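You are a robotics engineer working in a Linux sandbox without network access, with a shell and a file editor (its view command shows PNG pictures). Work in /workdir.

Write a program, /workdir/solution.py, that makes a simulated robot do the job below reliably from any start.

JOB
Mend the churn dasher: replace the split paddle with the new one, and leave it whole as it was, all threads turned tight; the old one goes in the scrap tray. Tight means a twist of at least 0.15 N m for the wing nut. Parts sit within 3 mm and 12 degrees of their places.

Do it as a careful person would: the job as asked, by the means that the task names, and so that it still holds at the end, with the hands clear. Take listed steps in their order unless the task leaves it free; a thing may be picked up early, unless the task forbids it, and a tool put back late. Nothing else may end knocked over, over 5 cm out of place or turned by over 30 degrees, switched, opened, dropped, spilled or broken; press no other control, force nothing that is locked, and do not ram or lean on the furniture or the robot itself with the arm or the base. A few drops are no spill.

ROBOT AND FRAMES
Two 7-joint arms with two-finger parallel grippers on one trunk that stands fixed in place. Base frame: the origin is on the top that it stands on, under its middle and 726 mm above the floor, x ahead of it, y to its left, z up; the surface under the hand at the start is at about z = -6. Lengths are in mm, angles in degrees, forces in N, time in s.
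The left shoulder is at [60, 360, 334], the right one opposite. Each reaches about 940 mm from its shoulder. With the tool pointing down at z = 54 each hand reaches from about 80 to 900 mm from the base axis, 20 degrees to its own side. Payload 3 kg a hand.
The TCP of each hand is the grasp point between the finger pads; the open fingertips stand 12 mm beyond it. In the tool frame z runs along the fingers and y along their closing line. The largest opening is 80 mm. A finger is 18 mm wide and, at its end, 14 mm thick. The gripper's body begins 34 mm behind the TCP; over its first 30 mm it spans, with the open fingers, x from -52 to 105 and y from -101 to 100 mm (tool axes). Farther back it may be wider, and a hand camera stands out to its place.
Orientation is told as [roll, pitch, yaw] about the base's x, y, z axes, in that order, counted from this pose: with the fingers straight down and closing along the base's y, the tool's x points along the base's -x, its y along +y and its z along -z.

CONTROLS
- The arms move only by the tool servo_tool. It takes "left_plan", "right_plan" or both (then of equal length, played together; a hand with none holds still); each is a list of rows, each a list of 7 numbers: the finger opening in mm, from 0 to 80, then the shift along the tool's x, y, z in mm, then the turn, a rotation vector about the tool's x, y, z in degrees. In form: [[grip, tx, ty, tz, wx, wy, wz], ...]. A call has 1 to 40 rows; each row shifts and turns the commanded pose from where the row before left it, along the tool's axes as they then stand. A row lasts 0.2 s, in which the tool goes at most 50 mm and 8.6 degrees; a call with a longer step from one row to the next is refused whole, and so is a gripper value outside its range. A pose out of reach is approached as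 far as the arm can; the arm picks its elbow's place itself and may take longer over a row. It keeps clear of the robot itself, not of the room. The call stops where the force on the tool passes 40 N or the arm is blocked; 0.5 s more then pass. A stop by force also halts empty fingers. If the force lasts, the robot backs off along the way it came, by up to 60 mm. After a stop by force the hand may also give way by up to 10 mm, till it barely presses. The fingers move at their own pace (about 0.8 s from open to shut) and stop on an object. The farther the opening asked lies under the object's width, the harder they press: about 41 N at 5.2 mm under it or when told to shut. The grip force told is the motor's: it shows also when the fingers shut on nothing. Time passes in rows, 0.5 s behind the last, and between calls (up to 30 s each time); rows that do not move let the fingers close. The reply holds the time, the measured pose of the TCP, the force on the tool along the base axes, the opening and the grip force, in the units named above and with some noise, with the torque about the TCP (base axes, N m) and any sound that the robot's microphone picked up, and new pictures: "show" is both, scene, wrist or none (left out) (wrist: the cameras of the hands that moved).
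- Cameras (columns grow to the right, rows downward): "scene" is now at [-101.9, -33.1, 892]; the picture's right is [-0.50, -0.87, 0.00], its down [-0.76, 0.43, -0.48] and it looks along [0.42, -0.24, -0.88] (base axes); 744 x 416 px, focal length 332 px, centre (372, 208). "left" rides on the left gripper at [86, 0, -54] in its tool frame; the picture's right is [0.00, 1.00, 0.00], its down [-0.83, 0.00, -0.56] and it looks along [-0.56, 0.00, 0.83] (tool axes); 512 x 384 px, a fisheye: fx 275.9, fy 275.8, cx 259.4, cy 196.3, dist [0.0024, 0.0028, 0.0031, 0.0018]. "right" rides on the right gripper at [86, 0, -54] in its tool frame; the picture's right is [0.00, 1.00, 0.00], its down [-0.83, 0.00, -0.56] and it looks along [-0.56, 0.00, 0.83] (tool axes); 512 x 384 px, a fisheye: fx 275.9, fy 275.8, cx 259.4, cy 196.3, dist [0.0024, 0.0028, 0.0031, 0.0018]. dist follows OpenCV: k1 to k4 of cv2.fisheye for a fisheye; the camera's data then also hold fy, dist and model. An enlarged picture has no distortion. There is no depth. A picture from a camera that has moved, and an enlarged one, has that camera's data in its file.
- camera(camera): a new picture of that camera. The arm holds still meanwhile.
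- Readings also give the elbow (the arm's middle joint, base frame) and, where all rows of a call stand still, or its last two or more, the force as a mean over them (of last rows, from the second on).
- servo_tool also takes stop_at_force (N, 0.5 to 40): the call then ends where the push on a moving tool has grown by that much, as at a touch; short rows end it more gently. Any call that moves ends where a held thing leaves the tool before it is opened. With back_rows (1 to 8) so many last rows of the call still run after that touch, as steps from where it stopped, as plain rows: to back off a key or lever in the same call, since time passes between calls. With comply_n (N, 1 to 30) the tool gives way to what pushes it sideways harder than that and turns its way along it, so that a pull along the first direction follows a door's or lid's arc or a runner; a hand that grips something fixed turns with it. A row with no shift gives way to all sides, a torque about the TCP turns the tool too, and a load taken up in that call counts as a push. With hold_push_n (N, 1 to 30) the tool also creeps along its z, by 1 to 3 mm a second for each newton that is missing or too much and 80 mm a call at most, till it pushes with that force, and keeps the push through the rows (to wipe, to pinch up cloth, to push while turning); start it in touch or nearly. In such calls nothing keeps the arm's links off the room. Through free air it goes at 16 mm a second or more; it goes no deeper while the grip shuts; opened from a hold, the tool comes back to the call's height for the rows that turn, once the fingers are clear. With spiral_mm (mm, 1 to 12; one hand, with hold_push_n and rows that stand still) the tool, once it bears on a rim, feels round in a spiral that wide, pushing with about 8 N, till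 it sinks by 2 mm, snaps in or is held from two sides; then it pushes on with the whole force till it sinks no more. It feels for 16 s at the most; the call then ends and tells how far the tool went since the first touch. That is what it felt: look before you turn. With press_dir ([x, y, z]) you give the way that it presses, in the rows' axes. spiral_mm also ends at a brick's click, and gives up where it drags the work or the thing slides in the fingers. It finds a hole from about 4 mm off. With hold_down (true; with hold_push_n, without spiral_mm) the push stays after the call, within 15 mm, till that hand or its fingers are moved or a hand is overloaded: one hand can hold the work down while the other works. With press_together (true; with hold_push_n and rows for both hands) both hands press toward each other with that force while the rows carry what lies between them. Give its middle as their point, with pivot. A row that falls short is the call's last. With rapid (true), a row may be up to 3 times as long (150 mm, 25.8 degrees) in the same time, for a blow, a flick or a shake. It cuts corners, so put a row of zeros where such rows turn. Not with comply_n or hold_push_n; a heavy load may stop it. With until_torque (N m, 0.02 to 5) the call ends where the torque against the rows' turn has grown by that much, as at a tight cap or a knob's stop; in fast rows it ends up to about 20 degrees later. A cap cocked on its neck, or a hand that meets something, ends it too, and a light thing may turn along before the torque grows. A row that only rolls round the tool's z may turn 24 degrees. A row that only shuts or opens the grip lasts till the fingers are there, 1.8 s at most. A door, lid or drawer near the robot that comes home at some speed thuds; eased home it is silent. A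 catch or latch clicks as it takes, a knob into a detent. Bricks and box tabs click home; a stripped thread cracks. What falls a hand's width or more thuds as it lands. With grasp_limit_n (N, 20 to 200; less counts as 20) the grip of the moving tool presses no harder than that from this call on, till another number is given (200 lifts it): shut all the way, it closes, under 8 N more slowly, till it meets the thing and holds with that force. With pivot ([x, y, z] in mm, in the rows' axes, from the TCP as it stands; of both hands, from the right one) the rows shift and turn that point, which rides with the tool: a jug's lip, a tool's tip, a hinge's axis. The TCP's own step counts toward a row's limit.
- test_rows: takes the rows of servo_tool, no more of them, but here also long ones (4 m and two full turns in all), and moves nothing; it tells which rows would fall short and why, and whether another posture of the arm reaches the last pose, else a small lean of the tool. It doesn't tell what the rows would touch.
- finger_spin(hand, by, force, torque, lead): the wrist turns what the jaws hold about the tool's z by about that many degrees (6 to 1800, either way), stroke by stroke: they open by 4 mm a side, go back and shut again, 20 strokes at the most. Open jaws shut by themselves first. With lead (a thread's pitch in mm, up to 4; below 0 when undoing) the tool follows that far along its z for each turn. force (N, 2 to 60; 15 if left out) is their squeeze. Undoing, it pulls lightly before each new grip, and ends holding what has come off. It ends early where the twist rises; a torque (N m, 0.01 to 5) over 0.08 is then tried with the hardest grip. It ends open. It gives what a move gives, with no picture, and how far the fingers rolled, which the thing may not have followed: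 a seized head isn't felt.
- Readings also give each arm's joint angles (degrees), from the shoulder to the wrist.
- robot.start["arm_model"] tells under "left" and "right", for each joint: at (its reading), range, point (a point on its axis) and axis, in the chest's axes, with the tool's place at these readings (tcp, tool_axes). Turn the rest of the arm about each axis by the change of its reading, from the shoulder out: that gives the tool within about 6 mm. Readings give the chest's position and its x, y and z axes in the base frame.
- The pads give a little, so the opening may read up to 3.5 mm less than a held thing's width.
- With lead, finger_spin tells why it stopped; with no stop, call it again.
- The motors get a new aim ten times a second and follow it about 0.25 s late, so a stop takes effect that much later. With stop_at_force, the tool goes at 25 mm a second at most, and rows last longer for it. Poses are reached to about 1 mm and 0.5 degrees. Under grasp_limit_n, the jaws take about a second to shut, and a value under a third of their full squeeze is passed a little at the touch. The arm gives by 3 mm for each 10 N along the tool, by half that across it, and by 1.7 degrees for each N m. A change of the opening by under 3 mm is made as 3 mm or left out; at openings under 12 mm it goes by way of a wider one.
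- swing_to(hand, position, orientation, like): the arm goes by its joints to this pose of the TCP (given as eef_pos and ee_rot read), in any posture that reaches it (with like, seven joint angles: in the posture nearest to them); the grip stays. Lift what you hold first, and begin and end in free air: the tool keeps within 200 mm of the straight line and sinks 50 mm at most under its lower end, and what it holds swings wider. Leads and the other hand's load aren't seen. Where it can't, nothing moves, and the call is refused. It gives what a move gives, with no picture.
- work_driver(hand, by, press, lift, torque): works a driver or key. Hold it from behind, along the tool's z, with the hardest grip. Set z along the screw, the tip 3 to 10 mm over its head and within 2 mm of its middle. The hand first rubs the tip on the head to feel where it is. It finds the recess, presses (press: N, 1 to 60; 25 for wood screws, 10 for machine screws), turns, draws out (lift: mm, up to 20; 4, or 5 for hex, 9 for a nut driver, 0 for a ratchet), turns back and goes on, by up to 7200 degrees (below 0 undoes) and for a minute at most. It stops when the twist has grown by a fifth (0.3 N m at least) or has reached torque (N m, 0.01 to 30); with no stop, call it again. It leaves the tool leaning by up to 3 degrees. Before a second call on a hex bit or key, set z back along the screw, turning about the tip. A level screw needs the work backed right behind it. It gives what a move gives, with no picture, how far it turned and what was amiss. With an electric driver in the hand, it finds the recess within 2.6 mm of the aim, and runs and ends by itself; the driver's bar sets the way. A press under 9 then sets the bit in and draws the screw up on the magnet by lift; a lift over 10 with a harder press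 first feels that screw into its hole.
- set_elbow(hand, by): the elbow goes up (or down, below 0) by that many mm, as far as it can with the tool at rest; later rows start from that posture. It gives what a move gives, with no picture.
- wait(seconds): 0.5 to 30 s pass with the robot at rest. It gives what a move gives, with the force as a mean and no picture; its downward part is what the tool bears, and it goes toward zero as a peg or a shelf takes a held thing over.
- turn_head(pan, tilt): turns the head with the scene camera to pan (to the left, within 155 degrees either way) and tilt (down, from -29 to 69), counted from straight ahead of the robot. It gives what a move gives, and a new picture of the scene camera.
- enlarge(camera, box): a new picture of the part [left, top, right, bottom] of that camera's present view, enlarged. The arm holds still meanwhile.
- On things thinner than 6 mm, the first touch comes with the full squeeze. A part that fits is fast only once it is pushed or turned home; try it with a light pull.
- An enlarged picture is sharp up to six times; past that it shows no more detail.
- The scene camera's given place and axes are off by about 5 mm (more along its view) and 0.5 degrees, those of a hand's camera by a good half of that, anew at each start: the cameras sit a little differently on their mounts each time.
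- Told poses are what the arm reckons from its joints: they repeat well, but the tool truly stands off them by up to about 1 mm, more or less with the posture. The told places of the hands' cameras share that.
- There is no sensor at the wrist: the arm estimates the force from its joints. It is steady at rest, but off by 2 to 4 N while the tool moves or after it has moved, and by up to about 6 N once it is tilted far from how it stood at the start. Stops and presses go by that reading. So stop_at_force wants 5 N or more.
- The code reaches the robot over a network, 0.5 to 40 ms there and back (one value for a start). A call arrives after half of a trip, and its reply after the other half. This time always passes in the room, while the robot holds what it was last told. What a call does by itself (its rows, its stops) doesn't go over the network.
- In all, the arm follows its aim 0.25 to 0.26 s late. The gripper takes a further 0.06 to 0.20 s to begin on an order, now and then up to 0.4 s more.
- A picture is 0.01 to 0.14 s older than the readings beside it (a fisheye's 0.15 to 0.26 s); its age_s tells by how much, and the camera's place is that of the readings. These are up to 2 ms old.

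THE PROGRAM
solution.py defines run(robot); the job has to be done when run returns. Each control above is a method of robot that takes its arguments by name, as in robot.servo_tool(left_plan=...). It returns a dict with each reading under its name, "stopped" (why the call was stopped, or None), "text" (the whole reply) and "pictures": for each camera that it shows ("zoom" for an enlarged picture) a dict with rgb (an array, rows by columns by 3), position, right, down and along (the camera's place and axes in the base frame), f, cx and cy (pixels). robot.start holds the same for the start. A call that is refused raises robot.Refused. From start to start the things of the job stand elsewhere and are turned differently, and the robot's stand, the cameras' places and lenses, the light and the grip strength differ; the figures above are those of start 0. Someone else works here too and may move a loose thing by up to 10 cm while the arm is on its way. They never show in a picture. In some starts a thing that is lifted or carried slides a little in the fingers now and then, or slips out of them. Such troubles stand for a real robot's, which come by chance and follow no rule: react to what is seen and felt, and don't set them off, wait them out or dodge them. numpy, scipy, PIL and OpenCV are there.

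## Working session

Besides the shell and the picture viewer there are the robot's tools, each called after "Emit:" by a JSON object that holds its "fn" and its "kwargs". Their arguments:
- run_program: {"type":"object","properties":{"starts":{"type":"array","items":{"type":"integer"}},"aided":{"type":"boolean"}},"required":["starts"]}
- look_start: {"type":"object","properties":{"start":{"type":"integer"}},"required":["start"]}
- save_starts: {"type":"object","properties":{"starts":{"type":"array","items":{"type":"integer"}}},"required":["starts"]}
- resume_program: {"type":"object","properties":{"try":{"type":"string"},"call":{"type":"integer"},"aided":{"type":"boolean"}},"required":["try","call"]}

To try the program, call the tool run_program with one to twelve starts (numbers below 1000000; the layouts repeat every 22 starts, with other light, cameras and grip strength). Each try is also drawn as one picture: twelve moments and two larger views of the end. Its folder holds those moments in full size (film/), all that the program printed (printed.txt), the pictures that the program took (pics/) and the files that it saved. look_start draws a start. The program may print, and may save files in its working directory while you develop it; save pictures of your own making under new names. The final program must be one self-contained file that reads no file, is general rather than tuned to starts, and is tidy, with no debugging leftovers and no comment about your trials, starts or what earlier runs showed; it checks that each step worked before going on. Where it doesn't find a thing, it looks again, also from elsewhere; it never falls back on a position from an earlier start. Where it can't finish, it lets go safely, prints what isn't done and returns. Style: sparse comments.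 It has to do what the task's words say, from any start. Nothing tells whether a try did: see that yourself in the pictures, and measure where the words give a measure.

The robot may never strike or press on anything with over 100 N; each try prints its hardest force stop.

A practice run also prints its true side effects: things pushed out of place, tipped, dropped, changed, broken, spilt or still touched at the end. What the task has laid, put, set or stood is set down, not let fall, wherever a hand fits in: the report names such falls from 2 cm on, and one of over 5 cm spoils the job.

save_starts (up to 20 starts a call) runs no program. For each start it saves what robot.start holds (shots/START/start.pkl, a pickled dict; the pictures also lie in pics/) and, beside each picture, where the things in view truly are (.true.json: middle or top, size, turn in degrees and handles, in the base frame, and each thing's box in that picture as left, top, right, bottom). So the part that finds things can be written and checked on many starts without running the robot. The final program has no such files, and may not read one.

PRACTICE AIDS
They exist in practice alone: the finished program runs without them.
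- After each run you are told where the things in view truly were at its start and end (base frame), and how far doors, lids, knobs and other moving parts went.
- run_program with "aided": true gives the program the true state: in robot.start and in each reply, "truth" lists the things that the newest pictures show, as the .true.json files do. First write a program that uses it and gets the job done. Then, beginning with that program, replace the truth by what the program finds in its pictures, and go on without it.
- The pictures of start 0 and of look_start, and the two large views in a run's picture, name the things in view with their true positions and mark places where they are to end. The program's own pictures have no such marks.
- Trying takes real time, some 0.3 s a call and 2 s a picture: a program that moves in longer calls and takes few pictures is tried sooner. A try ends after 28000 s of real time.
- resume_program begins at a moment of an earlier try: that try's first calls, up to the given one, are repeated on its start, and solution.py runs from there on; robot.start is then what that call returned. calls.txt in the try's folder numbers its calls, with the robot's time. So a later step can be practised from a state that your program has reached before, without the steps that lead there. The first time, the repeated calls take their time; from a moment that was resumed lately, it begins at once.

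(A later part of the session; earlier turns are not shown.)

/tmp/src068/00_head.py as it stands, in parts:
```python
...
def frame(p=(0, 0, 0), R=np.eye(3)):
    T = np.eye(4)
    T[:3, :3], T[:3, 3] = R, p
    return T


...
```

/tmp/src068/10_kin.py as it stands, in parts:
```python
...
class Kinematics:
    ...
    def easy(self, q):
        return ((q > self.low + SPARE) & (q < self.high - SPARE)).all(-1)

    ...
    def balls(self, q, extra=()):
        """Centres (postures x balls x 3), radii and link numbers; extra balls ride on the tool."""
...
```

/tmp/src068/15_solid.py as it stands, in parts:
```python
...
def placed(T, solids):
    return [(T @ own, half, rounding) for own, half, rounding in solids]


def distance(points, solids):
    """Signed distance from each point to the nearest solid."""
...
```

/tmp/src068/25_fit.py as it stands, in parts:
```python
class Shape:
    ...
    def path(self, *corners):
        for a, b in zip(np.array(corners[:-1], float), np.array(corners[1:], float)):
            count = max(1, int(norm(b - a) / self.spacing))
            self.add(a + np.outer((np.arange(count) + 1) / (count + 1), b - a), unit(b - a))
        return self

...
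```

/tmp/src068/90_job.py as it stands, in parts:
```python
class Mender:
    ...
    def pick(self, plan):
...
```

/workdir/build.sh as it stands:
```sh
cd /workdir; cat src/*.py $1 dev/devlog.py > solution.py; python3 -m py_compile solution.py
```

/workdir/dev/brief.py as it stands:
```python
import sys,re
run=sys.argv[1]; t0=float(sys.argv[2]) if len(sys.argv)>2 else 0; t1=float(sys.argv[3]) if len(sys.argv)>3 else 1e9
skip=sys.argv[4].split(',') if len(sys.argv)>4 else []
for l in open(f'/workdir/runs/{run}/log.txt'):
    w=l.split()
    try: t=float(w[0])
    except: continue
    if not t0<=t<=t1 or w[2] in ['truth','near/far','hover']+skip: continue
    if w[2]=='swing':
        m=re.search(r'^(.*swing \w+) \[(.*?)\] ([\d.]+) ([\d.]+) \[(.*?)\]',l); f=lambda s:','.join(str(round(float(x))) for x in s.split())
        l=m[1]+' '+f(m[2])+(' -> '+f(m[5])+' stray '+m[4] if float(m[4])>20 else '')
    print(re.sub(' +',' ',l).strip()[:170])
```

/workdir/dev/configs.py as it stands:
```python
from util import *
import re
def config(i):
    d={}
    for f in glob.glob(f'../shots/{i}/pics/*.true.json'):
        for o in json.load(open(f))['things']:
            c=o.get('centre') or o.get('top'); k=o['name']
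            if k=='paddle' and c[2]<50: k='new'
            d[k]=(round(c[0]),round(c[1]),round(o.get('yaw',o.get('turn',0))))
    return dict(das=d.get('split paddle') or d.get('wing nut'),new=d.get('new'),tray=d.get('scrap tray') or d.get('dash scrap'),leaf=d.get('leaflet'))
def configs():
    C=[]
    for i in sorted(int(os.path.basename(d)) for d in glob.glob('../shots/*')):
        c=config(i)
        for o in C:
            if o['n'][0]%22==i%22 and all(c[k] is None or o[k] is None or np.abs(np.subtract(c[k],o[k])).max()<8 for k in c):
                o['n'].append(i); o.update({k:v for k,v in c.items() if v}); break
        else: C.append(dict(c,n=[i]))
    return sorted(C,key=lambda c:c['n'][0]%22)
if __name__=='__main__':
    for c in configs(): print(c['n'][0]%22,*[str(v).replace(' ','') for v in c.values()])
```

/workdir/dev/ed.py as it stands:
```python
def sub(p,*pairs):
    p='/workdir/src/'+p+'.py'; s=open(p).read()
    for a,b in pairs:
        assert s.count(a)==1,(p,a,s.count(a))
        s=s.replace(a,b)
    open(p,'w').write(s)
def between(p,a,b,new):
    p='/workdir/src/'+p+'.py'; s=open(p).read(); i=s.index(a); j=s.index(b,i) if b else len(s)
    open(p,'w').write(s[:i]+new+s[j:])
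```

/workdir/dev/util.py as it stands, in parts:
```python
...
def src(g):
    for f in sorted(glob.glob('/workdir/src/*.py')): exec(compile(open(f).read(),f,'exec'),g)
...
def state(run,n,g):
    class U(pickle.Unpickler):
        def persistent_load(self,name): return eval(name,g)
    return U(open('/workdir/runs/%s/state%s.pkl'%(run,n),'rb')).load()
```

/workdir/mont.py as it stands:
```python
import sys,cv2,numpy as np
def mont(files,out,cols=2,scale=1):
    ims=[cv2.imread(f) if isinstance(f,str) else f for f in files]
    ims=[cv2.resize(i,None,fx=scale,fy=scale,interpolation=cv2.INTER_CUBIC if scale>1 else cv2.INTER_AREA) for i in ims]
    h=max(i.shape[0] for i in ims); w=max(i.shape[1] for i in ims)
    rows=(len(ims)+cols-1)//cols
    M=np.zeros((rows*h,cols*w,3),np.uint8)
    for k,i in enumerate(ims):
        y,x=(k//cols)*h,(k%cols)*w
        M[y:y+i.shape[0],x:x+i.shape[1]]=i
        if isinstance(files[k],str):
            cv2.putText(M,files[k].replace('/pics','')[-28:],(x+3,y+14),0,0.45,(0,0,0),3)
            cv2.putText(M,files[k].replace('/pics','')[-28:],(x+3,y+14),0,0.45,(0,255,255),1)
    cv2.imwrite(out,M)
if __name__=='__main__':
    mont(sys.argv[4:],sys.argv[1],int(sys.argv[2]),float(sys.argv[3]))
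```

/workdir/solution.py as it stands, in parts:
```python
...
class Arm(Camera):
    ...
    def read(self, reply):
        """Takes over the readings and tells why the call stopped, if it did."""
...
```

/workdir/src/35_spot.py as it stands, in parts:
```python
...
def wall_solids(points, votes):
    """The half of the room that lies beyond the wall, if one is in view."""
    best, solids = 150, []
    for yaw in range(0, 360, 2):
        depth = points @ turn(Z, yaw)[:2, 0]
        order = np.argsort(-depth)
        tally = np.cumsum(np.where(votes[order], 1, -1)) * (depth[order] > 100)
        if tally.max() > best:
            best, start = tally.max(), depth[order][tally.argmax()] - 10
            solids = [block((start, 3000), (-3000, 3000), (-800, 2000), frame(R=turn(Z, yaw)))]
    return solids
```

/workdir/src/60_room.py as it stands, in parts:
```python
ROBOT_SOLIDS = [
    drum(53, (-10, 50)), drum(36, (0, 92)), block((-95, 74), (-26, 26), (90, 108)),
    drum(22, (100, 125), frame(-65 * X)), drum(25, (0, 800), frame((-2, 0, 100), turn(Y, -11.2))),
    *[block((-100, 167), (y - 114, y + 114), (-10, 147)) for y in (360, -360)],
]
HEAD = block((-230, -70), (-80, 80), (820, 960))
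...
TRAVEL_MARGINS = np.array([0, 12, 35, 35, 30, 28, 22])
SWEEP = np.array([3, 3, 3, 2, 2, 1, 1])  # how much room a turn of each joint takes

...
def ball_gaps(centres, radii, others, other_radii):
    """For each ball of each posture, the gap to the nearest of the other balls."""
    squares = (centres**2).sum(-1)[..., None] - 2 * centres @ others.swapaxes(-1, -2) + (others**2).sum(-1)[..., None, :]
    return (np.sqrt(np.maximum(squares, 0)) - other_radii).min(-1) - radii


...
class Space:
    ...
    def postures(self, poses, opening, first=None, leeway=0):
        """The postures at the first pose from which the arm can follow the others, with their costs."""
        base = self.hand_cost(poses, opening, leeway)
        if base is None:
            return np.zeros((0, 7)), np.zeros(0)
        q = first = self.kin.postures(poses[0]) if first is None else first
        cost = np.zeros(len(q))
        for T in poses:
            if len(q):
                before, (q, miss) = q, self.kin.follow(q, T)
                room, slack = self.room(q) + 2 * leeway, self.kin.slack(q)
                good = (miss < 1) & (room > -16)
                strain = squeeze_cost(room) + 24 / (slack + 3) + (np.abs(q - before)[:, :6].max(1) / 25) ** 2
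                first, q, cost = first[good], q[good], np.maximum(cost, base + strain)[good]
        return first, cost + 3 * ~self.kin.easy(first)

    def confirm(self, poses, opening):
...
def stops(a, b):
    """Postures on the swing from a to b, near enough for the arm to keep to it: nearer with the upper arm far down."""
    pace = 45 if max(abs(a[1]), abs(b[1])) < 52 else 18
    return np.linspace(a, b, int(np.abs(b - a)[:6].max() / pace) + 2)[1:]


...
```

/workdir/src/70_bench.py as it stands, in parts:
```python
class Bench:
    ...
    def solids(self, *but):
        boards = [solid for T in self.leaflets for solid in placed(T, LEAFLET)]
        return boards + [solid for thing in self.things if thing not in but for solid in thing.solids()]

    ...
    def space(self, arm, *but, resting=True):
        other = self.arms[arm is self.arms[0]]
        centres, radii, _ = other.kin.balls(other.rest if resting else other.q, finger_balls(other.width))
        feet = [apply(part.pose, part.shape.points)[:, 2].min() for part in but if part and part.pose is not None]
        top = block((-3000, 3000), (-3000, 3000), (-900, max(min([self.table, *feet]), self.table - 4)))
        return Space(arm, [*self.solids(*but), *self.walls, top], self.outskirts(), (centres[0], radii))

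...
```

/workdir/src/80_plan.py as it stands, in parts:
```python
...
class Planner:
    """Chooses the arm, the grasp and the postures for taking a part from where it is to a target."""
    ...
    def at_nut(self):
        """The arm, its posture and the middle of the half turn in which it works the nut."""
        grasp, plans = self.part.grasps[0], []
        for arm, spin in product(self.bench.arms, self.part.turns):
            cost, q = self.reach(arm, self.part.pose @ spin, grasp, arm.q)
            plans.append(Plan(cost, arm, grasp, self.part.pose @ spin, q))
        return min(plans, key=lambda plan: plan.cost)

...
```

Emit:
{"fn": "resume_program", "kwargs": {"try": "068_start116", "call": 23, "aided": true}}

```text
start 116: the program ran to its end; ended at 66 s after 7 calls; force stops 0; side effects: none; picture: runs/070_start116/film.png
truly, at the start (base frame, mm): paddle middle [203.0, -280.0, 12.0], turned -110.0 degrees; paddle middle [97.0, -97.0, 141.0], turned 45.0 degrees; brass collar middle [97.0, -97.0, 163.0], turned -45.0 degrees; wing nut middle [97.0, -97.0, 177.0], turned -45.0 degrees; split paddle middle [97.0, -97.0, 92.0], turned -45.0 degrees; dash scrap top [442.0, -383.0, -2.0], turned -28.0 degrees; leaflet middle [429.0, -21.0, 126.0], turned -31.0 degrees
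truly, at the end (base frame, mm): paddle middle [203.0, -280.0, 12.0], turned -110.0 degrees; paddle middle [97.0, -97.0, 141.0], turned 45.0 degrees; split paddle middle [97.0, -97.0, 92.0], turned -45.0 degrees; dash scrap top [442.0, -383.0, -2.0], turned -28.0 degrees; leaflet middle [429.0, -21.0, 126.0], turned -31.0 degrees
[-10.8, 33.3, 95.8, 141.0, -43.8, 52.1, -78.2]
-90 [-19.9, 14.9, 104.1, 143.3, -21.7, 42.4, -3.4] [145.2, 306.1, 644.9] None
180 [-7.3, 52.7, 95.5, 138.9, -60.0, 66.0, -158.7] [314.9, 310.0, 531.9] None
-180 [-19.8, 15.0, 104.0, 143.3, -21.7, 42.4, -3.6] [146.0, 305.9, 644.0] None
180 [-7.3, 52.8, 95.5, 138.9, -60.1, 66.0, -158.3] [315.2, 310.2, 531.1] None
-180 [-19.6, 15.0, 103.9, 143.3, -21.8, 42.5, -3.5] [146.2, 305.9, 643.8] None
180 [-7.2, 53.0, 95.5, 138.9, -60.4, 66.2, -158.4] [316.2, 310.0, 530.0] None
-90 [-10.3, 34.6, 95.6, 140.7, -45.0, 53.1, -77.2] [245.1, 310.0, 599.2] None
```

```bash
cd /workdir/dev; cat > t61.py <<'EOF'
from util import *
src(globals())
m=state(sys.argv[1],sys.argv[2],globals()); b=m.bench; arm=m.arm; sp=b.space(arm,resting=False)
q=arm.q; c,r,l=arm.kin.balls(q); print(q,arm.T[:3,3],arm.force)
for name,gp in (('robot',distance(c,ROBOT_SOLIDS)[0]-r),('head',distance(c,[HEAD])[0]-r),('other',ball_gaps(c,r,*sp.other_balls)[0]),('leaf',distance(c,b.solids(*b.things))[0]-r),('wall',distance(c,b.walls)[0]-r)):
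    gp=np.where(l>0,gp,999); print(name,gp.min().round(),l[gp.argmin()],c[0,gp.argmin()].round())
print(c[0,l>=3][:20].round())
EOF
python3 t61.py 068_start138 27; ls ../runs/068_start138/pics | head -20 | tr '\n' ' '
```

```text
[ 88.5 -66.4  10.  104.2 -47.   97.3 -57.3] [131.1 286.2 866.1] [-1.7 -0.2  0. ]
robot 125.0 1 [ 35. 359. 334.]
head 225.0 6 [ 63. 289. 889.]
other 443.0 6 [116. 288. 963.]
leaf 242.0 1 [ 35. 359. 334.]
wall -35.0 3 [ 98. 614. 545.]
[[ 59. 616. 538.]
 [ 98. 614. 545.]
 [ 44. 628. 603.]
 [ 19. 623. 659.]
 [ 11. 591. 701.]
 [-12. 550. 722.]
 [-32. 533. 702.]
 [-45. 499. 733.]
 [-64. 461. 758.]
 [-73. 431. 791.]
 [-74. 404. 840.]
 [-53. 423. 859.]
 [-22. 450. 886.]
 [-31. 419. 918.]
 [-57. 405. 962.]
 [-18. 380. 942.]
 [ 26. 352. 919.]
 [ 53. 329. 975.]
 [ 74. 314. 993.]
 [ 95. 302. 968.]]
000_left.json 000_left.png 000_right.json 000_right.png 000_scene.json 000_scene.png 006_scene.json 006_scene.png 007_scene.json 007_scene.png 008_scene.json 008_scene.png 009_scene.json 009_scene.png 010_zoom.json 010_zoom.png 011_scene.json 011_scene.png 012_zoom.json 012_zoom.png 
```

```bash
cd /workdir && cat > /tmp/e.py <<'EOF'
import sys; sys.path.insert(0,'dev')
from ed import *
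sub('35_spot',("depth[order][tally.argmax()] - 10","depth[order][tally.argmax()] + 5"))
sub('60_room',("        return first, cost + 3 * ~self.kin.easy(first)\n","        return first, cost + 3 * ~self.kin.easy(first) + np.maximum(-first[:, 1] - STEEP, 0) / 12\n"),
("abs(b[1])) < 52 else","abs(b[1])) < STEEP else"),
("SWEEP = np","STEEP = 52  # with the upper arm leaning more than this, a swing keeps less well to its way\nSWEEP = np"))
EOF
python3 /tmp/e.py; cd dev; for r in "6 38" "138 27"; do python3 t52.py 068_start$r | cut -c1-200 | sed -n '6p'; done; cat sim2.py | head -70
```

```text
0 left 0/inf 0/inf 0/inf 0/15 0/15 0/15 0/15 0/15 0/inf 0/inf 0/inf 0/inf
0 left 0/inf 0/inf 0/inf 0/16 0/15 0/15 0/16 0/16 0/inf 0/inf 0/inf 0/inf
# offline dry run of the planner on worlds built from the true places
from sim import *
import sim
from configs import configs
g=vars(sim)
DZ=float(os.environ.get('DZ',-5))
def world2(n):
    if n==28 or n in range(22,44) : return world0(sorted(glob.glob(f'../runs/*_start{n}/survey.pkl'))[-1][:-11])
    c=[c for c in configs() if n in c['n']][0]
    m=n%22+22
    if m==28: m=22
    b=world0(sorted(glob.glob(f'../runs/*_start{m}/survey.pkl'))[-1][:-11])
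    S=frame((*c['das'][:2],DZ),turn(Z,c['das'][2])); old=b.stand.pose.copy()
    if abs(wrap(heading(old[:3,0])-c['das'][2]))>90: S=S@frame(R=turn(Z,180))
    M=S@inverse(old)
    b.put_dasher(S)
    b.new.pose=frame((*c['new'][:2],DZ),turn(Z,c['new'][2])); b.tray.pose=frame((*c['tray'][:2],DZ),turn(Z,c['tray'][2]))
    b.leaflets=[M@T for T in b.leaflets]
    if n%22==6: b.leaflets=[frame((*c['leaf'][:2],0),turn(Z,c['leaf'][2]))]
    b.walls=placed(M,b.walls); b.spots[:,:2]=apply(M,b.spots*(1,1,0))[:,:2]
    b.choose_rests()
    for a in b.arms: a.q=a.rest.copy()
    return b
world0=sim.world
if __name__=='__main__':
    sim.world=lambda d: world2(int(d[5:]))
    for n in sys.argv[1:]:
        try: dry('start'+n)
        except Exception as e: print(n,'EXC',repr(e))
```

```bash
cd /workdir/dev; cat > t62.py <<'EOF'
from util import *
src(globals())
for r,n in (('068_start6',38),('068_start138',27)):
  m=state(r,n,globals()); b=m.bench; b.nut.pose=b.stand.pose@b.nut.seat; w=b.walls
  for d in (0,8,15,25):
    b.walls=placed(frame(w[0][0][:3,0]*d),w)
    for a in b.arms: a.q=a.rest; a.shunned=[]
    p=Planner(b,b.nut).at_nut(); print(r,d,round(p.cost,1),p.pick.round())
EOF
python3 t62.py
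```

```text
068_start6 0 15.6 [ -8. -88.  79. 137.  81.  96. -10.]
068_start6 8 12.2 [-11.  32.  96. 141. -42.  51.  10.]
068_start6 15 10.9 [-11.  33.  96. 141. -44.  52.  12.]
068_start6 25 9.0 [-10.  38.  96. 141. -48.  55.  14.]
068_start138 0 15.7 [ -7. -84.  79. 137.  78.  93. -10.]
068_start138 8 13.0 [-13.  29.  98. 141. -39.  50.   8.]
068_start138 15 11.7 [-12.  32.  97. 141. -42.  52.  10.]
068_start138 25 10.7 [-10.  38.  96. 141. -47.  55.  14.]
```

```bash
cd /workdir && sh build.sh && python3 -c "import ast;ast.parse(open('solution.py').read())" && cat dev/sum.sh; cd dev; export OMP_NUM_THREADS=1; (python3 sim2.py 6 140 0 1 2 3 4 114 5 7 8 9 10 120 > /tmp/s1.txt 2>&1 &  python3 sim2.py 11 12 122 13 14 15 16 17 18 19 107 20 21 > /tmp/s2.txt 2>&1; wait); cat /tmp/s1.txt /tmp/s2.txt | cut -c1-220
```

```text
date; cd /workdir; for d in runs/$(ls runs | tail -1 | cut -c1-3)_*; do echo $d $(grep "twist\|final\|cpu" $d/log.txt | cut -c13-); grep "SETBACK\|SOUND\|NOT\|STOP" $d/log.txt | grep -v "torque grew"| cut -c1-150; done
6 52s [85, 24] | wing  l0 24 (10/146 13/238) | brass l45 8 (1/42 3/60) | upper r45 10 (r5+3/91 3/80) | space r45 10 (2/81 2/71) | split l25 8 (r3+2/51 3/150) | new p l25 12 (5/69 3/222) | space r45 7 (r3+3/75 2/71) | upp
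140 20s [-1, 24] | wing  r0 17 (r1+6/93 6/86) | brass r45 7 (6/111 5/76) | upper l45 8 (r2+2/61 3/50) | space l45 8 (2/53 2/54) | split r0 31 (r2+5/172 7/115) | new p r0 25 (3/99 3/40) | space r45 6 (3/190 4/72) | upper 
0 34s [24, 24] | wing  l0 9 (3/93 2/34) | brass l45 7 (3/84 3/109) | upper l25 8 (4/130 6/97) | space l45 9 (4/67 2/40) | split l25 11 (2/45 4/192) | new p l25 6 (4/152 4/58) | space l45 6 (2/47 2/41) | upper l25 6 (4/68
1 25s [24, 24] | wing  r0 5 (3/62 3/64) | brass r45 6 (2/103 2/67) | upper r0 6 (4/131 2/54) | space r45 7 (2/73 1/61) | split l40 11 (r3+3/105 3/71) | new p r0 14 (r4+3/97 4/230) | space r45 6 (5/99 1/55) | upper r0 4 (
2 39s [83, 24] | wing  r0 13 (8/163 3/57) | brass r45 7 (4/127 4/78) | upper r40 7 (3/56 4/74) | space r45 8 (3/76 3/42) | split l25 9 (r6+2/54 4/50) | split r45 8 (r5+3/106 2/49) | new p l45 7 (r3+3/76 4/64) | space l45
3 22s [82, 24] | wing  l0 8 (4/114 2/73) | brass l45 4 (2/46 2/38) | upper l40 6 (3/82 2/60) | space l45 6 (1/37 2/29) | split l25 7 (2/37 4/161) | new p l25 8 (4/134 1/27) | space l45 4 (2/42 2/30) | upper l40 4 (1/38 2
4 29s [24, 68] | wing  l0 14 (12/198 7/108) | brass l45 7 (6/88 6/82) | upper l40 7 (6/93 2/27) | space l45 9 (4/52 6/89) | split l25 7 (6/105 6/94) | new p l25 6 (2/26 5/67) | space l45 6 (6/104 6/86) | upper l40 4 (3/5
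114 30s [24, 24] | wing  l0 7 (3/110 2/45) | brass l45 6 (3/61 3/58) | upper l40 7 (2/83 3/53) | space l45 7 (3/55 2/19) | split l25 6 (1/42 3/57) | new p l25 6 (1/27 2/52) | space l45 4 (1/42 2/19) | upper l40 5 (3/65 2
5 36s [24, 24] | wing  r0 5 (2/83 2/51) | brass r45 5 (2/97 2/36) | upper r40 5 (2/48 2/49) | space r45 6 (1/43 2/77) | split r45 8 (4/137 3/79) | new p l25 13 (r4+2/75 2/35) | space l45 4 (1/36 1/26) | upper l40 5 (2/80
7 23s [24, 24] | wing  r0 5 (5/72 3/59) | brass r45 6 (1/106 4/236) | upper r0 8 (5/170 5/88) | space r45 9 (4/68 3/46) | split r0 13 (5/85 6/104) | new p r0 9 (3/90 2/62) | space r45 6 (7/189 2/78) | upper r0 6 (2/224 3
8 32s [84, 24] | wing  l0 17 (5/130 2/73) | brass l45 5 (2/60 2/36) | upper l40 6 (3/61 4/83) | space l45 8 (3/69 5/79) | split l40 8 (4/58 4/75) | split r0 6 (r5+3/100 1/39) | new p l25 6 (r3+2/70 1/32) | space l45 6 (4
9 23s [24, 24] | wing  r0 4 (2/54 2/30) | brass r45 5 (2/132 2/38) | upper r40 5 (3/66 3/58) | space r45 6 (1/60 2/59) | split r25 9 (4/231 5/266) | new p r25 5 (3/31 3/217) | space r45 5 (4/228 2/55) | upper r40 4 (1/54
10 32s [24, 24] | wing  l0 5 (3/104 1/44) | brass l45 5 (3/59 2/42) | upper l40 6 (3/51 3/67) | space l45 7 (2/70 2/36) | split l40 7 (1/30 2/49) | new p l25 7 (2/65 3/95) | space l45 5 (2/47 2/42) | upper l40 4 (2/37 3/
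120 35s [24, 66] | wing  l0 8 (8/127 4/52) | brass l45 6 (3/57 2/46) | upper l40 6 (2/60 3/100) | space l45 7 (3/72 3/53) | split r25 7 (r3+3/149 3/80) | new p r25 7 (4/209 2/237) | space l45 7 (r2+3/74 2/41) | upper l40
11 32s [24, 24] | wing  r0 4 (2/82 2/24) | brass r45 4 (2/78 2/34) | upper r45 5 (2/33 2/44) | space r45 5 (1/37 1/34) | split r25 7 (3/104 5/127) | new p r0 11 (5/72 3/32) | space r45 5 (5/72 4/65) | upper r45 4 (2/39 2
12 28s [24, 24] | wing  r0 4 (2/69 2/36) | brass r45 5 (3/133 2/33) | upper r40 5 (2/44 1/32) | space r45 5 (1/34 1/44) | split r45 9 (3/116 3/119) | new p r25 5 (3/195 2/30) | space r45 5 (3/163 4/58) | upper r40 4 (3/3
122 75s [24, 24] | wing  r0 5 (2/58 2/28) | brass r45 5 (3/124 2/36) | upper r25 5 (2/56 2/51) | space r45 5 (1/33 2/29) | split r0 19 (4/262 3/114) | new p r0 16 (5/109 2/20) | space r45 6 (4/259 2/31) | upper r25 4 (1/
13 35s [24, 24] | wing  r0 5 (2/87 2/29) | brass r45 5 (2/94 2/43) | upper r25 5 (3/76 2/24) | space r45 7 (1/37 2/33) | split r40 8 (2/44 3/63) | new p r40 5 (1/33 2/59) | space r45 5 (2/47 2/32) | upper r25 4 (1/37 2/1
14 34s [24, 66] | wing  l0 9 (6/172 3/32) | brass l45 7 (4/156 5/76) | upper l40 9 (5/93 8/126) | space l45 9 (12/231 1/18) | split l25 9 (1/28 5/139) | new p r0 11 (r5+3/93 2/186) | space l45 7 (r3+3/91 1/17) | upper l2
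15 36s [81, 24] | wing  l0 11 (4/115 3/78) | brass l45 6 (3/90 2/34) | upper l40 7 (2/59 2/67) | space l45 7 (2/55 1/23) | split l25 6 (1/17 2/158) | new p l45 5 (4/136 3/35) | space l45 4 (1/30 1/24) | upper l40 5 (2/54
16 32s [24, 24] | wing  r0 5 (2/78 2/28) | brass r45 5 (2/92 2/35) | upper r40 5 (2/47 2/58) | space r45 7 (1/49 2/53) | split r45 10 (2/80 8/223) | new p r25 7 (5/133 4/89) | space r45 5 (3/207 5/69) | upper r40 4 (4/52
17 25s [82, 24] | wing  l0 11 (3/93 2/48) | brass l45 5 (2/96 2/37) | upper l40 6 (2/61 2/61) | space l45 6 (2/52 3/48) | split l25 7 (4/56 4/209) | new p l40 5 (4/184 2/33) | space l45 5 (3/51 4/63) | upper l40 4 (1/39 
18 32s [83, 24] | wing  r0 13 (10/163 3/46) | brass r45 6 (4/122 3/33) | upper r25 6 (3/41 3/41) | space r45 8 (2/30 3/69) | split l45 9 (r4+2/49 7/175) | new p l25 6 (4/46 2/177) | space l45 5 (2/58 2/51) | upper l25 5 
19 34s [24, 24] | wing  r0 5 (2/72 2/30) | brass r45 5 (3/88 2/39) | upper r40 5 (2/54 2/39) | space r45 5 (2/29 1/42) | split r45 9 (2/58 4/167) | new p l25 9 (r3+2/74 2/41) | space l45 5 (5/79 4/67) | upper l40 5 (2/48
107 34s [24, 24] | wing  r0 4 (2/55 2/36) | brass r45 5 (2/132 2/43) | upper r40 5 (2/68 3/60) | space r45 6 (2/68 3/83) | split r45 8 (3/83 4/116) | new p r60 11 (2/53 2/55) | new p r25 7 (2/50 2/210) | space r45 5 (3/2
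20 35s [24, 24] | wing  r0 5 (2/73 2/28) | brass r45 6 (2/91 1/37) | upper r25 5 (2/46 2/42) | space r45 6 (2/40 2/44) | split r45 7 (2/51 2/73) | new p r40 5 (2/74 3/75) | space r45 5 (3/89 2/45) | upper r25 4 (2/40 2/4
21 25s [24, 87] | wing  l0 7 (5/94 2/24) | brass l45 6 (3/94 1/44) | upper l40 7 (1/45 1/25) | space l45 8 (1/36 1/36) | split r25 14 (r3+3/76 4/94) | new p r40 10 (3/57 14/246) | space r45 5 (3/33 2/26) | upper l40 5 (r
```

```bash
grep -c "EXC\|FAIL\|NONE\|None" /tmp/s1.txt /tmp/s2.txt; cat /tmp/s1.txt /tmp/s2.txt | awk -F'|' '{print substr($1,1,4), $NF}' | tr '\n' ';'
```

```text
/tmp/s1.txt:0
/tmp/s2.txt:0
6 52  wing  l0 21 (r3+3/72 20/350);140   wing  r0 17 (r2+2/79 8/133);0 34  wing  l0 7 (2/85 2/34);1 25  wing  r0 3 (2/98 4/64);2 39  wing  r0 11 (4/127 5/74);3 22  wing  l0 6 (2/50 2/89);4 29  wing  l0 10 (6/90 7/109);114   wing  l0 5 (3/59 2/49);5 36  wing  r0 5 (r3+3/82 2/24);7 23  wing  r0 4 (2/134 2/61);8 32  wing  l0 14 (2/52 2/80);9 23  wing  r0 3 (2/138 2/30);10 3  wing  l0 4 (2/59 2/45);120   wing  l0 6 (3/62 5/123);11 3  wing  r0 3 (2/78 2/23);12 2  wing  r0 3 (2/126 2/24);122   wing  r0 4 (2/145 2/51);13 3  wing  r0 4 (3/92 2/28);14 3  wing  l0 7 (2/67 5/80);15 3  wing  l0 9 (2/84 3/84);16 3  wing  r0 4 (3/73 2/31);17 2  wing  l0 10 (2/96 2/28);18 3  wing  l0 11 (2/173 2/69);19 3  wing  r0 5 (r3+3/101 2/29);107   wing  r0 3 (2/138 2/36);20 3  wing  r0 4 (2/91 2/27);21 2  wing  l0 5 (3/96 4/89);
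```

Emit:
{"fn": "run_program", "kwargs": {"starts": [1013,1008,6,138,1015,1016,1017,1018,1019,1020,1021,1022], "aided": true}}

```text
start 1013: the program ran to its end; ended at 652 s after 453 calls; force stops 0; side effects: none; picture: runs/071_start1013/film.png
truly, at the start (base frame, mm): paddle middle [47.0, 131.0, 14.0], turned -125.0 degrees; spacer middle [328.0, 351.0, 119.0], turned -128.0 degrees; paddle middle [328.0, 351.0, 144.0], turned -38.0 degrees; brass collar middle [328.0, 351.0, 166.0], turned -128.0 degrees; wing nut middle [328.0, 351.0, 180.0], turned -128.0 degrees; split paddle middle [328.0, 351.0, 94.0], turned -128.0 degrees; dash scrap top [63.0, -138.0, 0.0], turned -122.0 degrees; leaflet middle [479.0, 60.0, 129.0], turned -108.0 degrees
truly, at the end (base frame, mm): paddle middle [329.0, 351.0, 94.0], turned 52.0 degrees; spacer middle [329.0, 351.0, 119.0], turned -139.0 degrees; paddle middle [328.0, 351.0, 144.0], turned -34.0 degrees; brass collar middle [329.0, 351.0, 166.0], turned -150.0 degrees; wing nut middle [328.0, 351.0, 180.0], turned -165.0 degrees; split paddle middle [64.0, -138.0, 18.0], turned -159.0 degrees; dash scrap top [63.0, -138.0, 0.0], turned -122.0 degrees
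The dasher is mended and the split paddle is in the scrap tray.

start 1008: the program ran to its end; ended at 665 s after 449 calls; force stops 0; side effects: none; picture: runs/071_start1008/film.png
truly, at the start (base frame, mm): paddle middle [329.0, -366.0, 11.0], turned 109.0 degrees; paddle middle [115.0, -87.0, 141.0], turned 50.0 degrees; brass collar middle [115.0, -87.0, 163.0], turned -40.0 degrees; wing nut middle [115.0, -87.0, 177.0], turned -40.0 degrees; split paddle middle [115.0, -87.0, 91.0], turned -40.0 degrees; dash scrap top [526.0, -427.0, -3.0], turned -47.0 degrees; leaflet middle [517.0, -64.0, 126.0], turned -58.0 degrees; scrap tray middle [526.0, -427.0, 11.0], turned -47.0 degrees
truly, at the end (base frame, mm): paddle middle [115.0, -87.0, 91.0], turned -43.0 degrees; spacer middle [115.0, -87.0, 116.0], turned -72.0 degrees; paddle middle [115.0, -88.0, 141.0], turned 46.0 degrees; brass collar middle [115.0, -88.0, 163.0], turned -45.0 degrees; wing nut middle [115.0, -87.0, 177.0], turned 65.0 degrees; split paddle middle [513.0, -414.0, 15.0], turned 131.0 degrees; dash scrap top [526.0, -427.0, -3.0], turned -47.0 degrees
The dasher is mended and the split paddle is in the scrap tray.

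start 6: the program ran to its end; ended at 755 s after 496 calls; force stops 0; side effects: none; picture: runs/071_start6/film.png
truly, at the start (base frame, mm): paddle middle [203.0, -280.0, 12.0], turned -110.0 degrees; paddle middle [97.0, -97.0, 142.0], turned 45.0 degrees; brass collar middle [97.0, -97.0, 164.0], turned -45.0 degrees; wing nut middle [97.0, -97.0, 178.0], turned -45.0 degrees; split paddle middle [97.0, -97.0, 92.0], turned -45.0 degrees; dash scrap top [442.0, -383.0, -2.0], turned -28.0 degrees; leaflet middle [429.0, -21.0, 127.0], turned -31.0 degrees
truly, at the end (base frame, mm): paddle middle [98.0, -97.0, 92.0], turned 133.0 degrees; spacer middle [98.0, -97.0, 117.0], turned -47.0 degrees; paddle middle [97.0, -97.0, 141.0], turned 42.0 degrees; brass collar middle [98.0, -97.0, 163.0], turned -76.0 degrees; wing nut middle [97.0, -97.0, 177.0], turned -12.0 degrees; split paddle middle [442.0, -383.0, 16.0], turned 153.0 degrees; dash scrap top [442.0, -383.0, -2.0], turned -28.0 degrees
Trying again: the left arm finds no clear way.
Trying again: the left arm finds no clear way.
The dasher is mended and the split paddle is in the scrap tray.

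start 138: the program ran to its end; ended at 700 s after 487 calls; force stops 0; side effects: none; picture: runs/071_start138/film.png
truly, at the start (base frame, mm): paddle middle [203.0, -280.0, 16.0], turned -110.0 degrees; spacer middle [97.0, -97.0, 120.0], turned -45.0 degrees; paddle middle [97.0, -97.0, 145.0], turned 45.0 degrees; brass collar middle [97.0, -97.0, 167.0], turned -45.0 degrees; wing nut middle [97.0, -97.0, 181.0], turned -45.0 degrees; split paddle middle [97.0, -97.0, 95.0], turned -45.0 degrees; dash scrap top [442.0, -383.0, 2.0], turned -28.0 degrees; leaflet middle [429.0, -21.0, 130.0], turned -31.0 degrees
truly, at the end (base frame, mm): paddle middle [97.0, -97.0, 96.0], turned 133.0 degrees; spacer middle [97.0, -97.0, 121.0], turned -23.0 degrees; paddle middle [97.0, -97.0, 145.0], turned 43.0 degrees; brass collar middle [97.0, -96.0, 167.0], turned -52.0 degrees; wing nut middle [97.0, -97.0, 181.0], turned 82.0 degrees; split paddle middle [442.0, -383.0, 20.0], turned 151.0 degrees; dash scrap top [442.0, -383.0, 2.0], turned -28.0 degrees
Trying again: the spacer is not where it was.
The dasher is mended and the split paddle is in the scrap tray.

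start 1015: the program ran to its end; ended at 654 s after 463 calls; force stops 0; side effects: none; picture: runs/071_start1015/film.png
truly, at the start (base frame, mm): paddle middle [265.0, -57.0, 18.0], turned 109.0 degrees; spacer middle [124.0, -107.0, 122.0], turned -41.0 degrees; paddle middle [124.0, -107.0, 147.0], turned 49.0 degrees; brass collar middle [124.0, -107.0, 169.0], turned -41.0 degrees; wing nut middle [124.0, -107.0, 183.0], turned -41.0 degrees; split paddle middle [124.0, -107.0, 97.0], turned -41.0 degrees; dash scrap top [543.0, -389.0, 4.0], turned -32.0 degrees; leaflet middle [569.0, -18.0, 132.0], turned -53.0 degrees
truly, at the end (base frame, mm): paddle middle [124.0, -107.0, 98.0], turned 137.0 degrees; spacer middle [124.0, -106.0, 123.0], turned -43.0 degrees; paddle middle [124.0, -107.0, 147.0], turned 47.0 degrees; brass collar middle [125.0, -107.0, 169.0], turned -49.0 degrees; wing nut middle [124.0, -107.0, 183.0], turned 97.0 degrees; split paddle middle [528.0, -380.0, 22.0], turned 147.0 degrees; dash scrap top [543.0, -389.0, 4.0], turned -32.0 degrees
Trying again: the left arm has no room to go on from here.
Trying again: the new paddle is not where it was.
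The dasher is mended and the split paddle is in the scrap tray.

start 1016: the program ran to its end; ended at 727 s after 481 calls; force stops 0; side effects: none; picture: runs/071_start1016/film.png
truly, at the start (base frame, mm): paddle middle [431.0, 257.0, 15.0], turned 119.0 degrees; spacer middle [424.0, 407.0, 120.0], turned -128.0 degrees; paddle middle [424.0, 407.0, 145.0], turned -38.0 degrees; brass collar middle [424.0, 407.0, 167.0], turned -128.0 degrees; wing nut middle [424.0, 407.0, 181.0], turned -128.0 degrees; split paddle middle [424.0, 407.0, 95.0], turned -128.0 degrees; dash scrap top [306.0, 147.0, 1.0], turned -100.0 degrees; leaflet middle [580.0, 82.0, 129.0], turned -114.0 degrees
truly, at the end (base frame, mm): paddle middle [424.0, 407.0, 95.0], turned -129.0 degrees; spacer middle [423.0, 407.0, 120.0], turned -127.0 degrees; paddle middle [424.0, 407.0, 145.0], turned -35.0 degrees; brass collar middle [424.0, 407.0, 167.0], turned -135.0 degrees; wing nut middle [424.0, 407.0, 181.0], turned 15.0 degrees; split paddle middle [305.0, 147.0, 19.0], turned 79.0 degrees; dash scrap top [306.0, 147.0, 1.0], turned -100.0 degrees
Trying again: the upper paddle slipped out of the fingers.
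Trying again: the wing nut slipped out of the fingers.
The dasher is mended and the split paddle is in the scrap tray.

start 1017: the program ran to its end; ended at 664 s after 434 calls; force stops 0; side effects: none; picture: runs/071_start1017/film.png
truly, at the start (base frame, mm): paddle middle [182.0, -57.0, 13.0], turned -147.0 degrees; spacer middle [242.0, 121.0, 118.0], turned -94.0 degrees; paddle middle [242.0, 121.0, 142.0], turned -4.0 degrees; brass collar middle [242.0, 121.0, 164.0], turned -94.0 degrees; wing nut middle [242.0, 121.0, 178.0], turned -94.0 degrees; split paddle middle [242.0, 121.0, 93.0], turned -94.0 degrees; dash scrap top [300.0, -348.0, -1.0], turned -110.0 degrees; leaflet middle [538.0, -223.0, 127.0], turned -102.0 degrees
truly, at the end (base frame, mm): paddle middle [242.0, 121.0, 93.0], turned -94.0 degrees; spacer middle [242.0, 121.0, 118.0], turned -69.0 degrees; paddle middle [242.0, 121.0, 143.0], turned -1.0 degrees; brass collar middle [242.0, 121.0, 165.0], turned -101.0 degrees; wing nut middle [242.0, 121.0, 179.0], turned -180.0 degrees; split paddle middle [306.0, -331.0, 17.0], turned -109.0 degrees; dash scrap top [300.0, -348.0, -1.0], turned -110.0 degrees
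The dasher is mended and the split paddle is in the scrap tray.

start 1018: the program ran to its end; ended at 983 s after 596 calls; force stops 0; side effects: none; picture: runs/071_start1018/film.png
truly, at the start (base frame, mm): paddle middle [570.0, 290.0, 11.0], turned 160.0 degrees; spacer middle [753.0, 395.0, 116.0], turned -135.0 degrees; paddle middle [753.0, 395.0, 141.0], turned -45.0 degrees; brass collar middle [753.0, 395.0, 163.0], turned -135.0 degrees; wing nut middle [753.0, 395.0, 177.0], turned -135.0 degrees; split paddle middle [753.0, 395.0, 91.0], turned -135.0 degrees; dash scrap top [467.0, 50.0, -3.0], turned -118.0 degrees; leaflet middle [828.0, 64.0, 125.0], turned -121.0 degrees; scrap tray middle [467.0, 50.0, 10.0], turned -118.0 degrees
truly, at the end (base frame, mm): paddle middle [753.0, 396.0, 91.0], turned -135.0 degrees; paddle middle [753.0, 396.0, 141.0], turned -42.0 degrees; split paddle middle [468.0, 51.0, 15.0], turned -118.0 degrees; dash scrap top [467.0, 50.0, -3.0], turned -118.0 degrees
Trying again: the new paddle did not go down to its seat.
Trying again: the wing nut slipped out of the fingers.
Stopped: the wing nut is nowhere to be seen. Not done: fit the wing nut, tighten the wing nut, check the dasher.

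start 1019: the program ran to its end; ended at 700 s after 468 calls; force stops 0; side effects: none; picture: runs/071_start1019/film.png
truly, at the start (base frame, mm): paddle middle [178.0, 185.0, 15.0], turned -130.0 degrees; spacer middle [275.0, 367.0, 120.0], turned -93.0 degrees; paddle middle [275.0, 367.0, 145.0], turned -3.0 degrees; brass collar middle [275.0, 367.0, 167.0], turned -93.0 degrees; wing nut middle [275.0, 367.0, 181.0], turned -93.0 degrees; split paddle middle [275.0, 367.0, 95.0], turned -93.0 degrees; dash scrap top [150.0, -114.0, 1.0], turned -80.0 degrees; leaflet middle [563.0, 97.0, 130.0], turned -85.0 degrees
truly, at the end (base frame, mm): paddle middle [275.0, 367.0, 95.0], turned -95.0 degrees; spacer middle [275.0, 367.0, 120.0], turned 171.0 degrees; paddle middle [275.0, 367.0, 145.0], turned -5.0 degrees; brass collar middle [275.0, 367.0, 167.0], turned 139.0 degrees; wing nut middle [275.0, 367.0, 181.0], turned -168.0 degrees; split paddle middle [154.0, -132.0, 19.0], turned 100.0 degrees; dash scrap top [150.0, -114.0, 1.0], turned -80.0 degrees
Trying again: the wing nut missed the shaft.
The dasher is mended and the split paddle is in the scrap tray.

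start 1020: the program ran to its end; ended at 723 s after 485 calls; force stops 0; side effects: none; picture: runs/071_start1020/film.png
truly, at the start (base frame, mm): paddle middle [321.0, -140.0, 10.0], turned -66.0 degrees; paddle middle [106.0, -96.0, 139.0], turned 47.0 degrees; brass collar middle [106.0, -96.0, 161.0], turned -43.0 degrees; wing nut middle [106.0, -96.0, 175.0], turned -43.0 degrees; split paddle middle [106.0, -96.0, 90.0], turned -43.0 degrees; dash scrap top [499.0, -526.0, -4.0], turned -31.0 degrees; leaflet middle [457.0, 3.0, 124.0], turned -30.0 degrees; scrap tray middle [499.0, -526.0, 9.0], turned -31.0 degrees
truly, at the end (base frame, mm): paddle middle [106.0, -95.0, 90.0], turned -43.0 degrees; spacer middle [107.0, -96.0, 115.0], turned 162.0 degrees; paddle middle [106.0, -96.0, 140.0], turned 50.0 degrees; brass collar middle [107.0, -96.0, 162.0], turned 49.0 degrees; wing nut middle [106.0, -96.0, 176.0], turned -164.0 degrees; split paddle middle [515.0, -535.0, 14.0], turned -31.0 degrees; dash scrap top [499.0, -526.0, -4.0], turned -31.0 degrees
The dasher is mended and the split paddle is in the scrap tray.

start 1021: the program ran to its end; ended at 860 s after 523 calls; force stops 0; side effects: none; picture: runs/071_start1021/film.png
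truly, at the start (base frame, mm): paddle middle [173.0, 37.0, 10.0], turned 43.0 degrees; spacer middle [288.0, 274.0, 114.0], turned -97.0 degrees; paddle middle [288.0, 274.0, 139.0], turned -7.0 degrees; brass collar middle [288.0, 274.0, 161.0], turned -97.0 degrees; wing nut middle [288.0, 274.0, 175.0], turned -97.0 degrees; split paddle middle [288.0, 274.0, 89.0], turned -97.0 degrees; dash scrap top [115.0, -168.0, -4.0], turned -113.0 degrees; leaflet middle [560.0, -64.0, 124.0], turned -108.0 degrees
truly, at the end (base frame, mm): paddle middle [287.0, 274.0, 90.0], turned -97.0 degrees; spacer middle [288.0, 274.0, 115.0], turned -105.0 degrees; paddle middle [288.0, 274.0, 139.0], turned -3.0 degrees; brass collar middle [288.0, 274.0, 161.0], turned -88.0 degrees; wing nut middle [288.0, 274.0, 175.0], turned 43.0 degrees; split paddle middle [122.0, -152.0, 14.0], turned 101.0 degrees; dash scrap top [115.0, -168.0, -4.0], turned -113.0 degrees
Trying again: the wing nut slipped out of the fingers.
Trying again: the fingers missed the wing nut.
Trying again: no hand can bring the wing nut to its place.
The dasher is mended and the split paddle is in the scrap tray.

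start 1022: the program ran to its end; ended at 701 s after 458 calls; force stops 0; side effects: none; picture: runs/071_start1022/film.png
truly, at the start (base frame, mm): paddle middle [447.0, 255.0, 13.0], turned 113.0 degrees; spacer middle [388.0, 403.0, 118.0], turned -133.0 degrees; paddle middle [388.0, 403.0, 143.0], turned -43.0 degrees; brass collar middle [388.0, 403.0, 165.0], turned -133.0 degrees; wing nut middle [388.0, 403.0, 179.0], turned -133.0 degrees; split paddle middle [388.0, 403.0, 93.0], turned -133.0 degrees; dash scrap top [208.0, 182.0, -1.0], turned -112.0 degrees; leaflet middle [523.0, -9.0, 128.0], turned -122.0 degrees
truly, at the end (base frame, mm): paddle middle [388.0, 403.0, 93.0], turned -134.0 degrees; spacer middle [389.0, 402.0, 118.0], turned -140.0 degrees; paddle middle [388.0, 403.0, 143.0], turned -41.0 degrees; brass collar middle [389.0, 403.0, 165.0], turned -134.0 degrees; wing nut middle [388.0, 403.0, 179.0], turned 43.0 degrees; split paddle middle [201.0, 165.0, 17.0], turned 66.0 degrees; dash scrap top [208.0, 182.0, -1.0], turned -112.0 degrees
The dasher is mended and the split paddle is in the scrap tray.
```

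```bash
cd /workdir; sh dev/sum.sh | uniq -f2 -c
```

```text
      1 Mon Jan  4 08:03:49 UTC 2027
      1 runs/071_start1008 twist 0.55 0.52 final rise -0.45 cpu 50.15
      1 runs/071_start1013 twist 0.7 0.74 final rise -0.02 cpu 47.6
      1 runs/071_start1015 twist 0.38 0.39 final rise 0.12 cpu 49.35
      1  303.3 #198 SETBACK the left arm has no room to go on from here
      1  334.0 #224 SETBACK the new paddle is not where it was
      1 runs/071_start1016 twist 0.66 0.7 final rise 0.46 cpu 63.54
      1  250.1 #148 STOP servo_tool stopped in row 11 (left hand): the held thing left the tool; the commanded pose is now the measured one
      1  252.8 #150 SETBACK the upper paddle slipped out of the fingers
      1  537.9 #358 STOP servo_tool stopped in row 12 (left hand): the held thing left the tool; the commanded pose is now the measured one
      1  540.3 #360 SETBACK the wing nut slipped out of the fingers
      1 runs/071_start1017 twist 1.1 0.96 final rise -0.28 cpu 58.63
      1 runs/071_start1018 cpu 344.22
      1  354.0 #230 SETBACK the new paddle did not go down to its seat
      1  514.9 #350 STOP swing_to stopped (left hand): the held thing left the tool; the commanded pose is now the measured one
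      1  514.9 #350 SETBACK the wing nut slipped out of the fingers
      1 runs/071_start1019 twist 0.5 0.35 final rise -0.45 cpu 45.17
      1  541.1 #369 SETBACK the wing nut missed the shaft
      1 runs/071_start1020 twist 0.44 0.56 final rise -0.35 cpu 55.31
      1 runs/071_start1021 twist 0.64 0.4 final rise 0.38 cpu 227.4
      1  182.2 #103 STOP swing_to stopped (right hand): the held thing left the tool; the commanded pose is now the measured one
      1  182.2 #103 SOUND heard: thud
      1  182.2 #103 SETBACK the wing nut slipped out of the fingers
      1  557.1 #360 SETBACK the fingers missed the wing nut
      1  557.1 #360 SETBACK no hand can bring the wing nut to its place
      1 runs/071_start1022 twist 0.66 0.67 final rise -0.2 cpu 55.5
      1 runs/071_start138 twist 0.41 0.58 final rise -0.45 cpu 51.41
      1  398.8 #268 SETBACK the spacer is not where it was
      1 runs/071_start6 twist 1.0 1.0 final rise -1.02 cpu 80.63
      2  449.5 #300 SETBACK the left arm finds no clear way
```

```bash
cd /workdir; python3 dev/brief.py 071_start1018 335 360; python3 dev/brief.py 071_start1018 500 560; awk '$1>=500 && $1<=560' runs/071_start1018/log.txt | grep truth | grep -o "wing nu[^;]*" | uniq -c
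```

```text
335.3 #215 swing left 62,29,-53,128,70,21,-1
338.1 #216 swing left 59,30,-56,116,35,21,-84
340.1 #217 swing left 52,34,-53,111,12,31,-136
341.1 #219 shaft 0.53 [752.79 395.09 -6.88] -134.54 2
341.1 #219 tip 0.88 [-0. -0.03 -0. ]
342.3 #221 held new paddle 0.91 [-0.45 0.05 -0.18] [ 0. 0.13 -0. ]
347.9 #226 entered 7.24 [ 0.49 0.59 95.26] [ 0.1 -3.3 2.1]
349.6 #227 bumped [ 0.79 -0.21 80.86] [-0.1 -2.5 3.9]
350.6 #228 bumped [ 0.59 -0.11 80.66] [ 0.5 -2.2 2.3]
351.7 #229 bumped [ 0.49 -0.11 80.66] [-0.4 -1.5 1.8]
354.0 #230 SETBACK the new paddle did not go down to its seat
354.0 #230 plan new paddle 2.01 left [-26.61 -0.05 28.12] -0.91 [752.79 395.06 73.12]
355.2 #231 swing left 56,38,-59,110,22,35,-144
356.3 #232 swing left 64,47,-67,109,38,37,-152
357.4 #234 shaft 0.52 [753.02 395.34 -6.88] -136.87 2
357.4 #234 tip 0.83 [ 0. -0.01 -0. ]
358.5 #236 held new paddle 0.9 [ 0.37 -0.03 -0.15] [ 0. 0.11 -0. ]
500.8 #338 swing left 58,42,-39,111,39,41,30
502.6 #341 sight wing nut 0.6 [-0.1 0.1 -0.17] -13.99
504.9 #344 sight wing nut 0.6 [ 0.18 -0.23 0.59] 0.32
510.0 #348 gripped 15.2 [-0.05 0.12 0.3 ]
514.9 #350 STOP swing_to stopped (left hand): the held thing left the tool; the commanded pose is now the measured one
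514.9 #350 SETBACK the wing nut slipped out of the fingers
516.0 #352 shaft 0.61 [752.17 395.32 -7.91] -136.85 3
516.0 #352 tip 0.69 [ 0.32 -0.22 0.17]
516.0 #352 nut 0.08 [ 0.18 0.21 181.4 ] 18.47
519.0 #356 spot wing nut left [516.02 588.12 6.16] [ 0. 0.71 -0.71] 0.38
522.8 #358 spot wing nut left [665.5 60.61 6.16] [ 0. 0.71 -0.71] 0.05
526.8 #360 spot wing nut left [1207.79 509.81 0.26] [0. 1. 0.] 0.41
530.7 #362 spot wing nut left [755.46 348.78 0.24] [-0.34 0.94 0. ] 0.03
534.3 #364 spot wing nut left [742.01 479.36 0.24] [-0.34 0.94 0. ] 0.16
539.5 #365 swing left 25,33,-26,101,18,51,50
542.1 #369 spot wing nut left [714.05 950.5 0.26] [0. 1. 0.] 0.2
546.0 #371 spot wing nut left [466.31 313.67 6.16] [ 0. 0.71 -0.71] 0.08
549.9 #373 spot wing nut left [738.97 322.22 -7.73] [0. 0. 1.] 0.08
553.8 #375 spot wing nut left [715.54 487.02 0.26] [0. 1. 0.] 0.14
557.5 #377 spot wing nut left [728.16 502.19 0.24] [-0.34 0.94 0. ] 0.19
      2 wing nu [636.0, 149.0, 3.0] -158.0
     11 wing nu [764.0, 372.0, 64.0] -128.0
```

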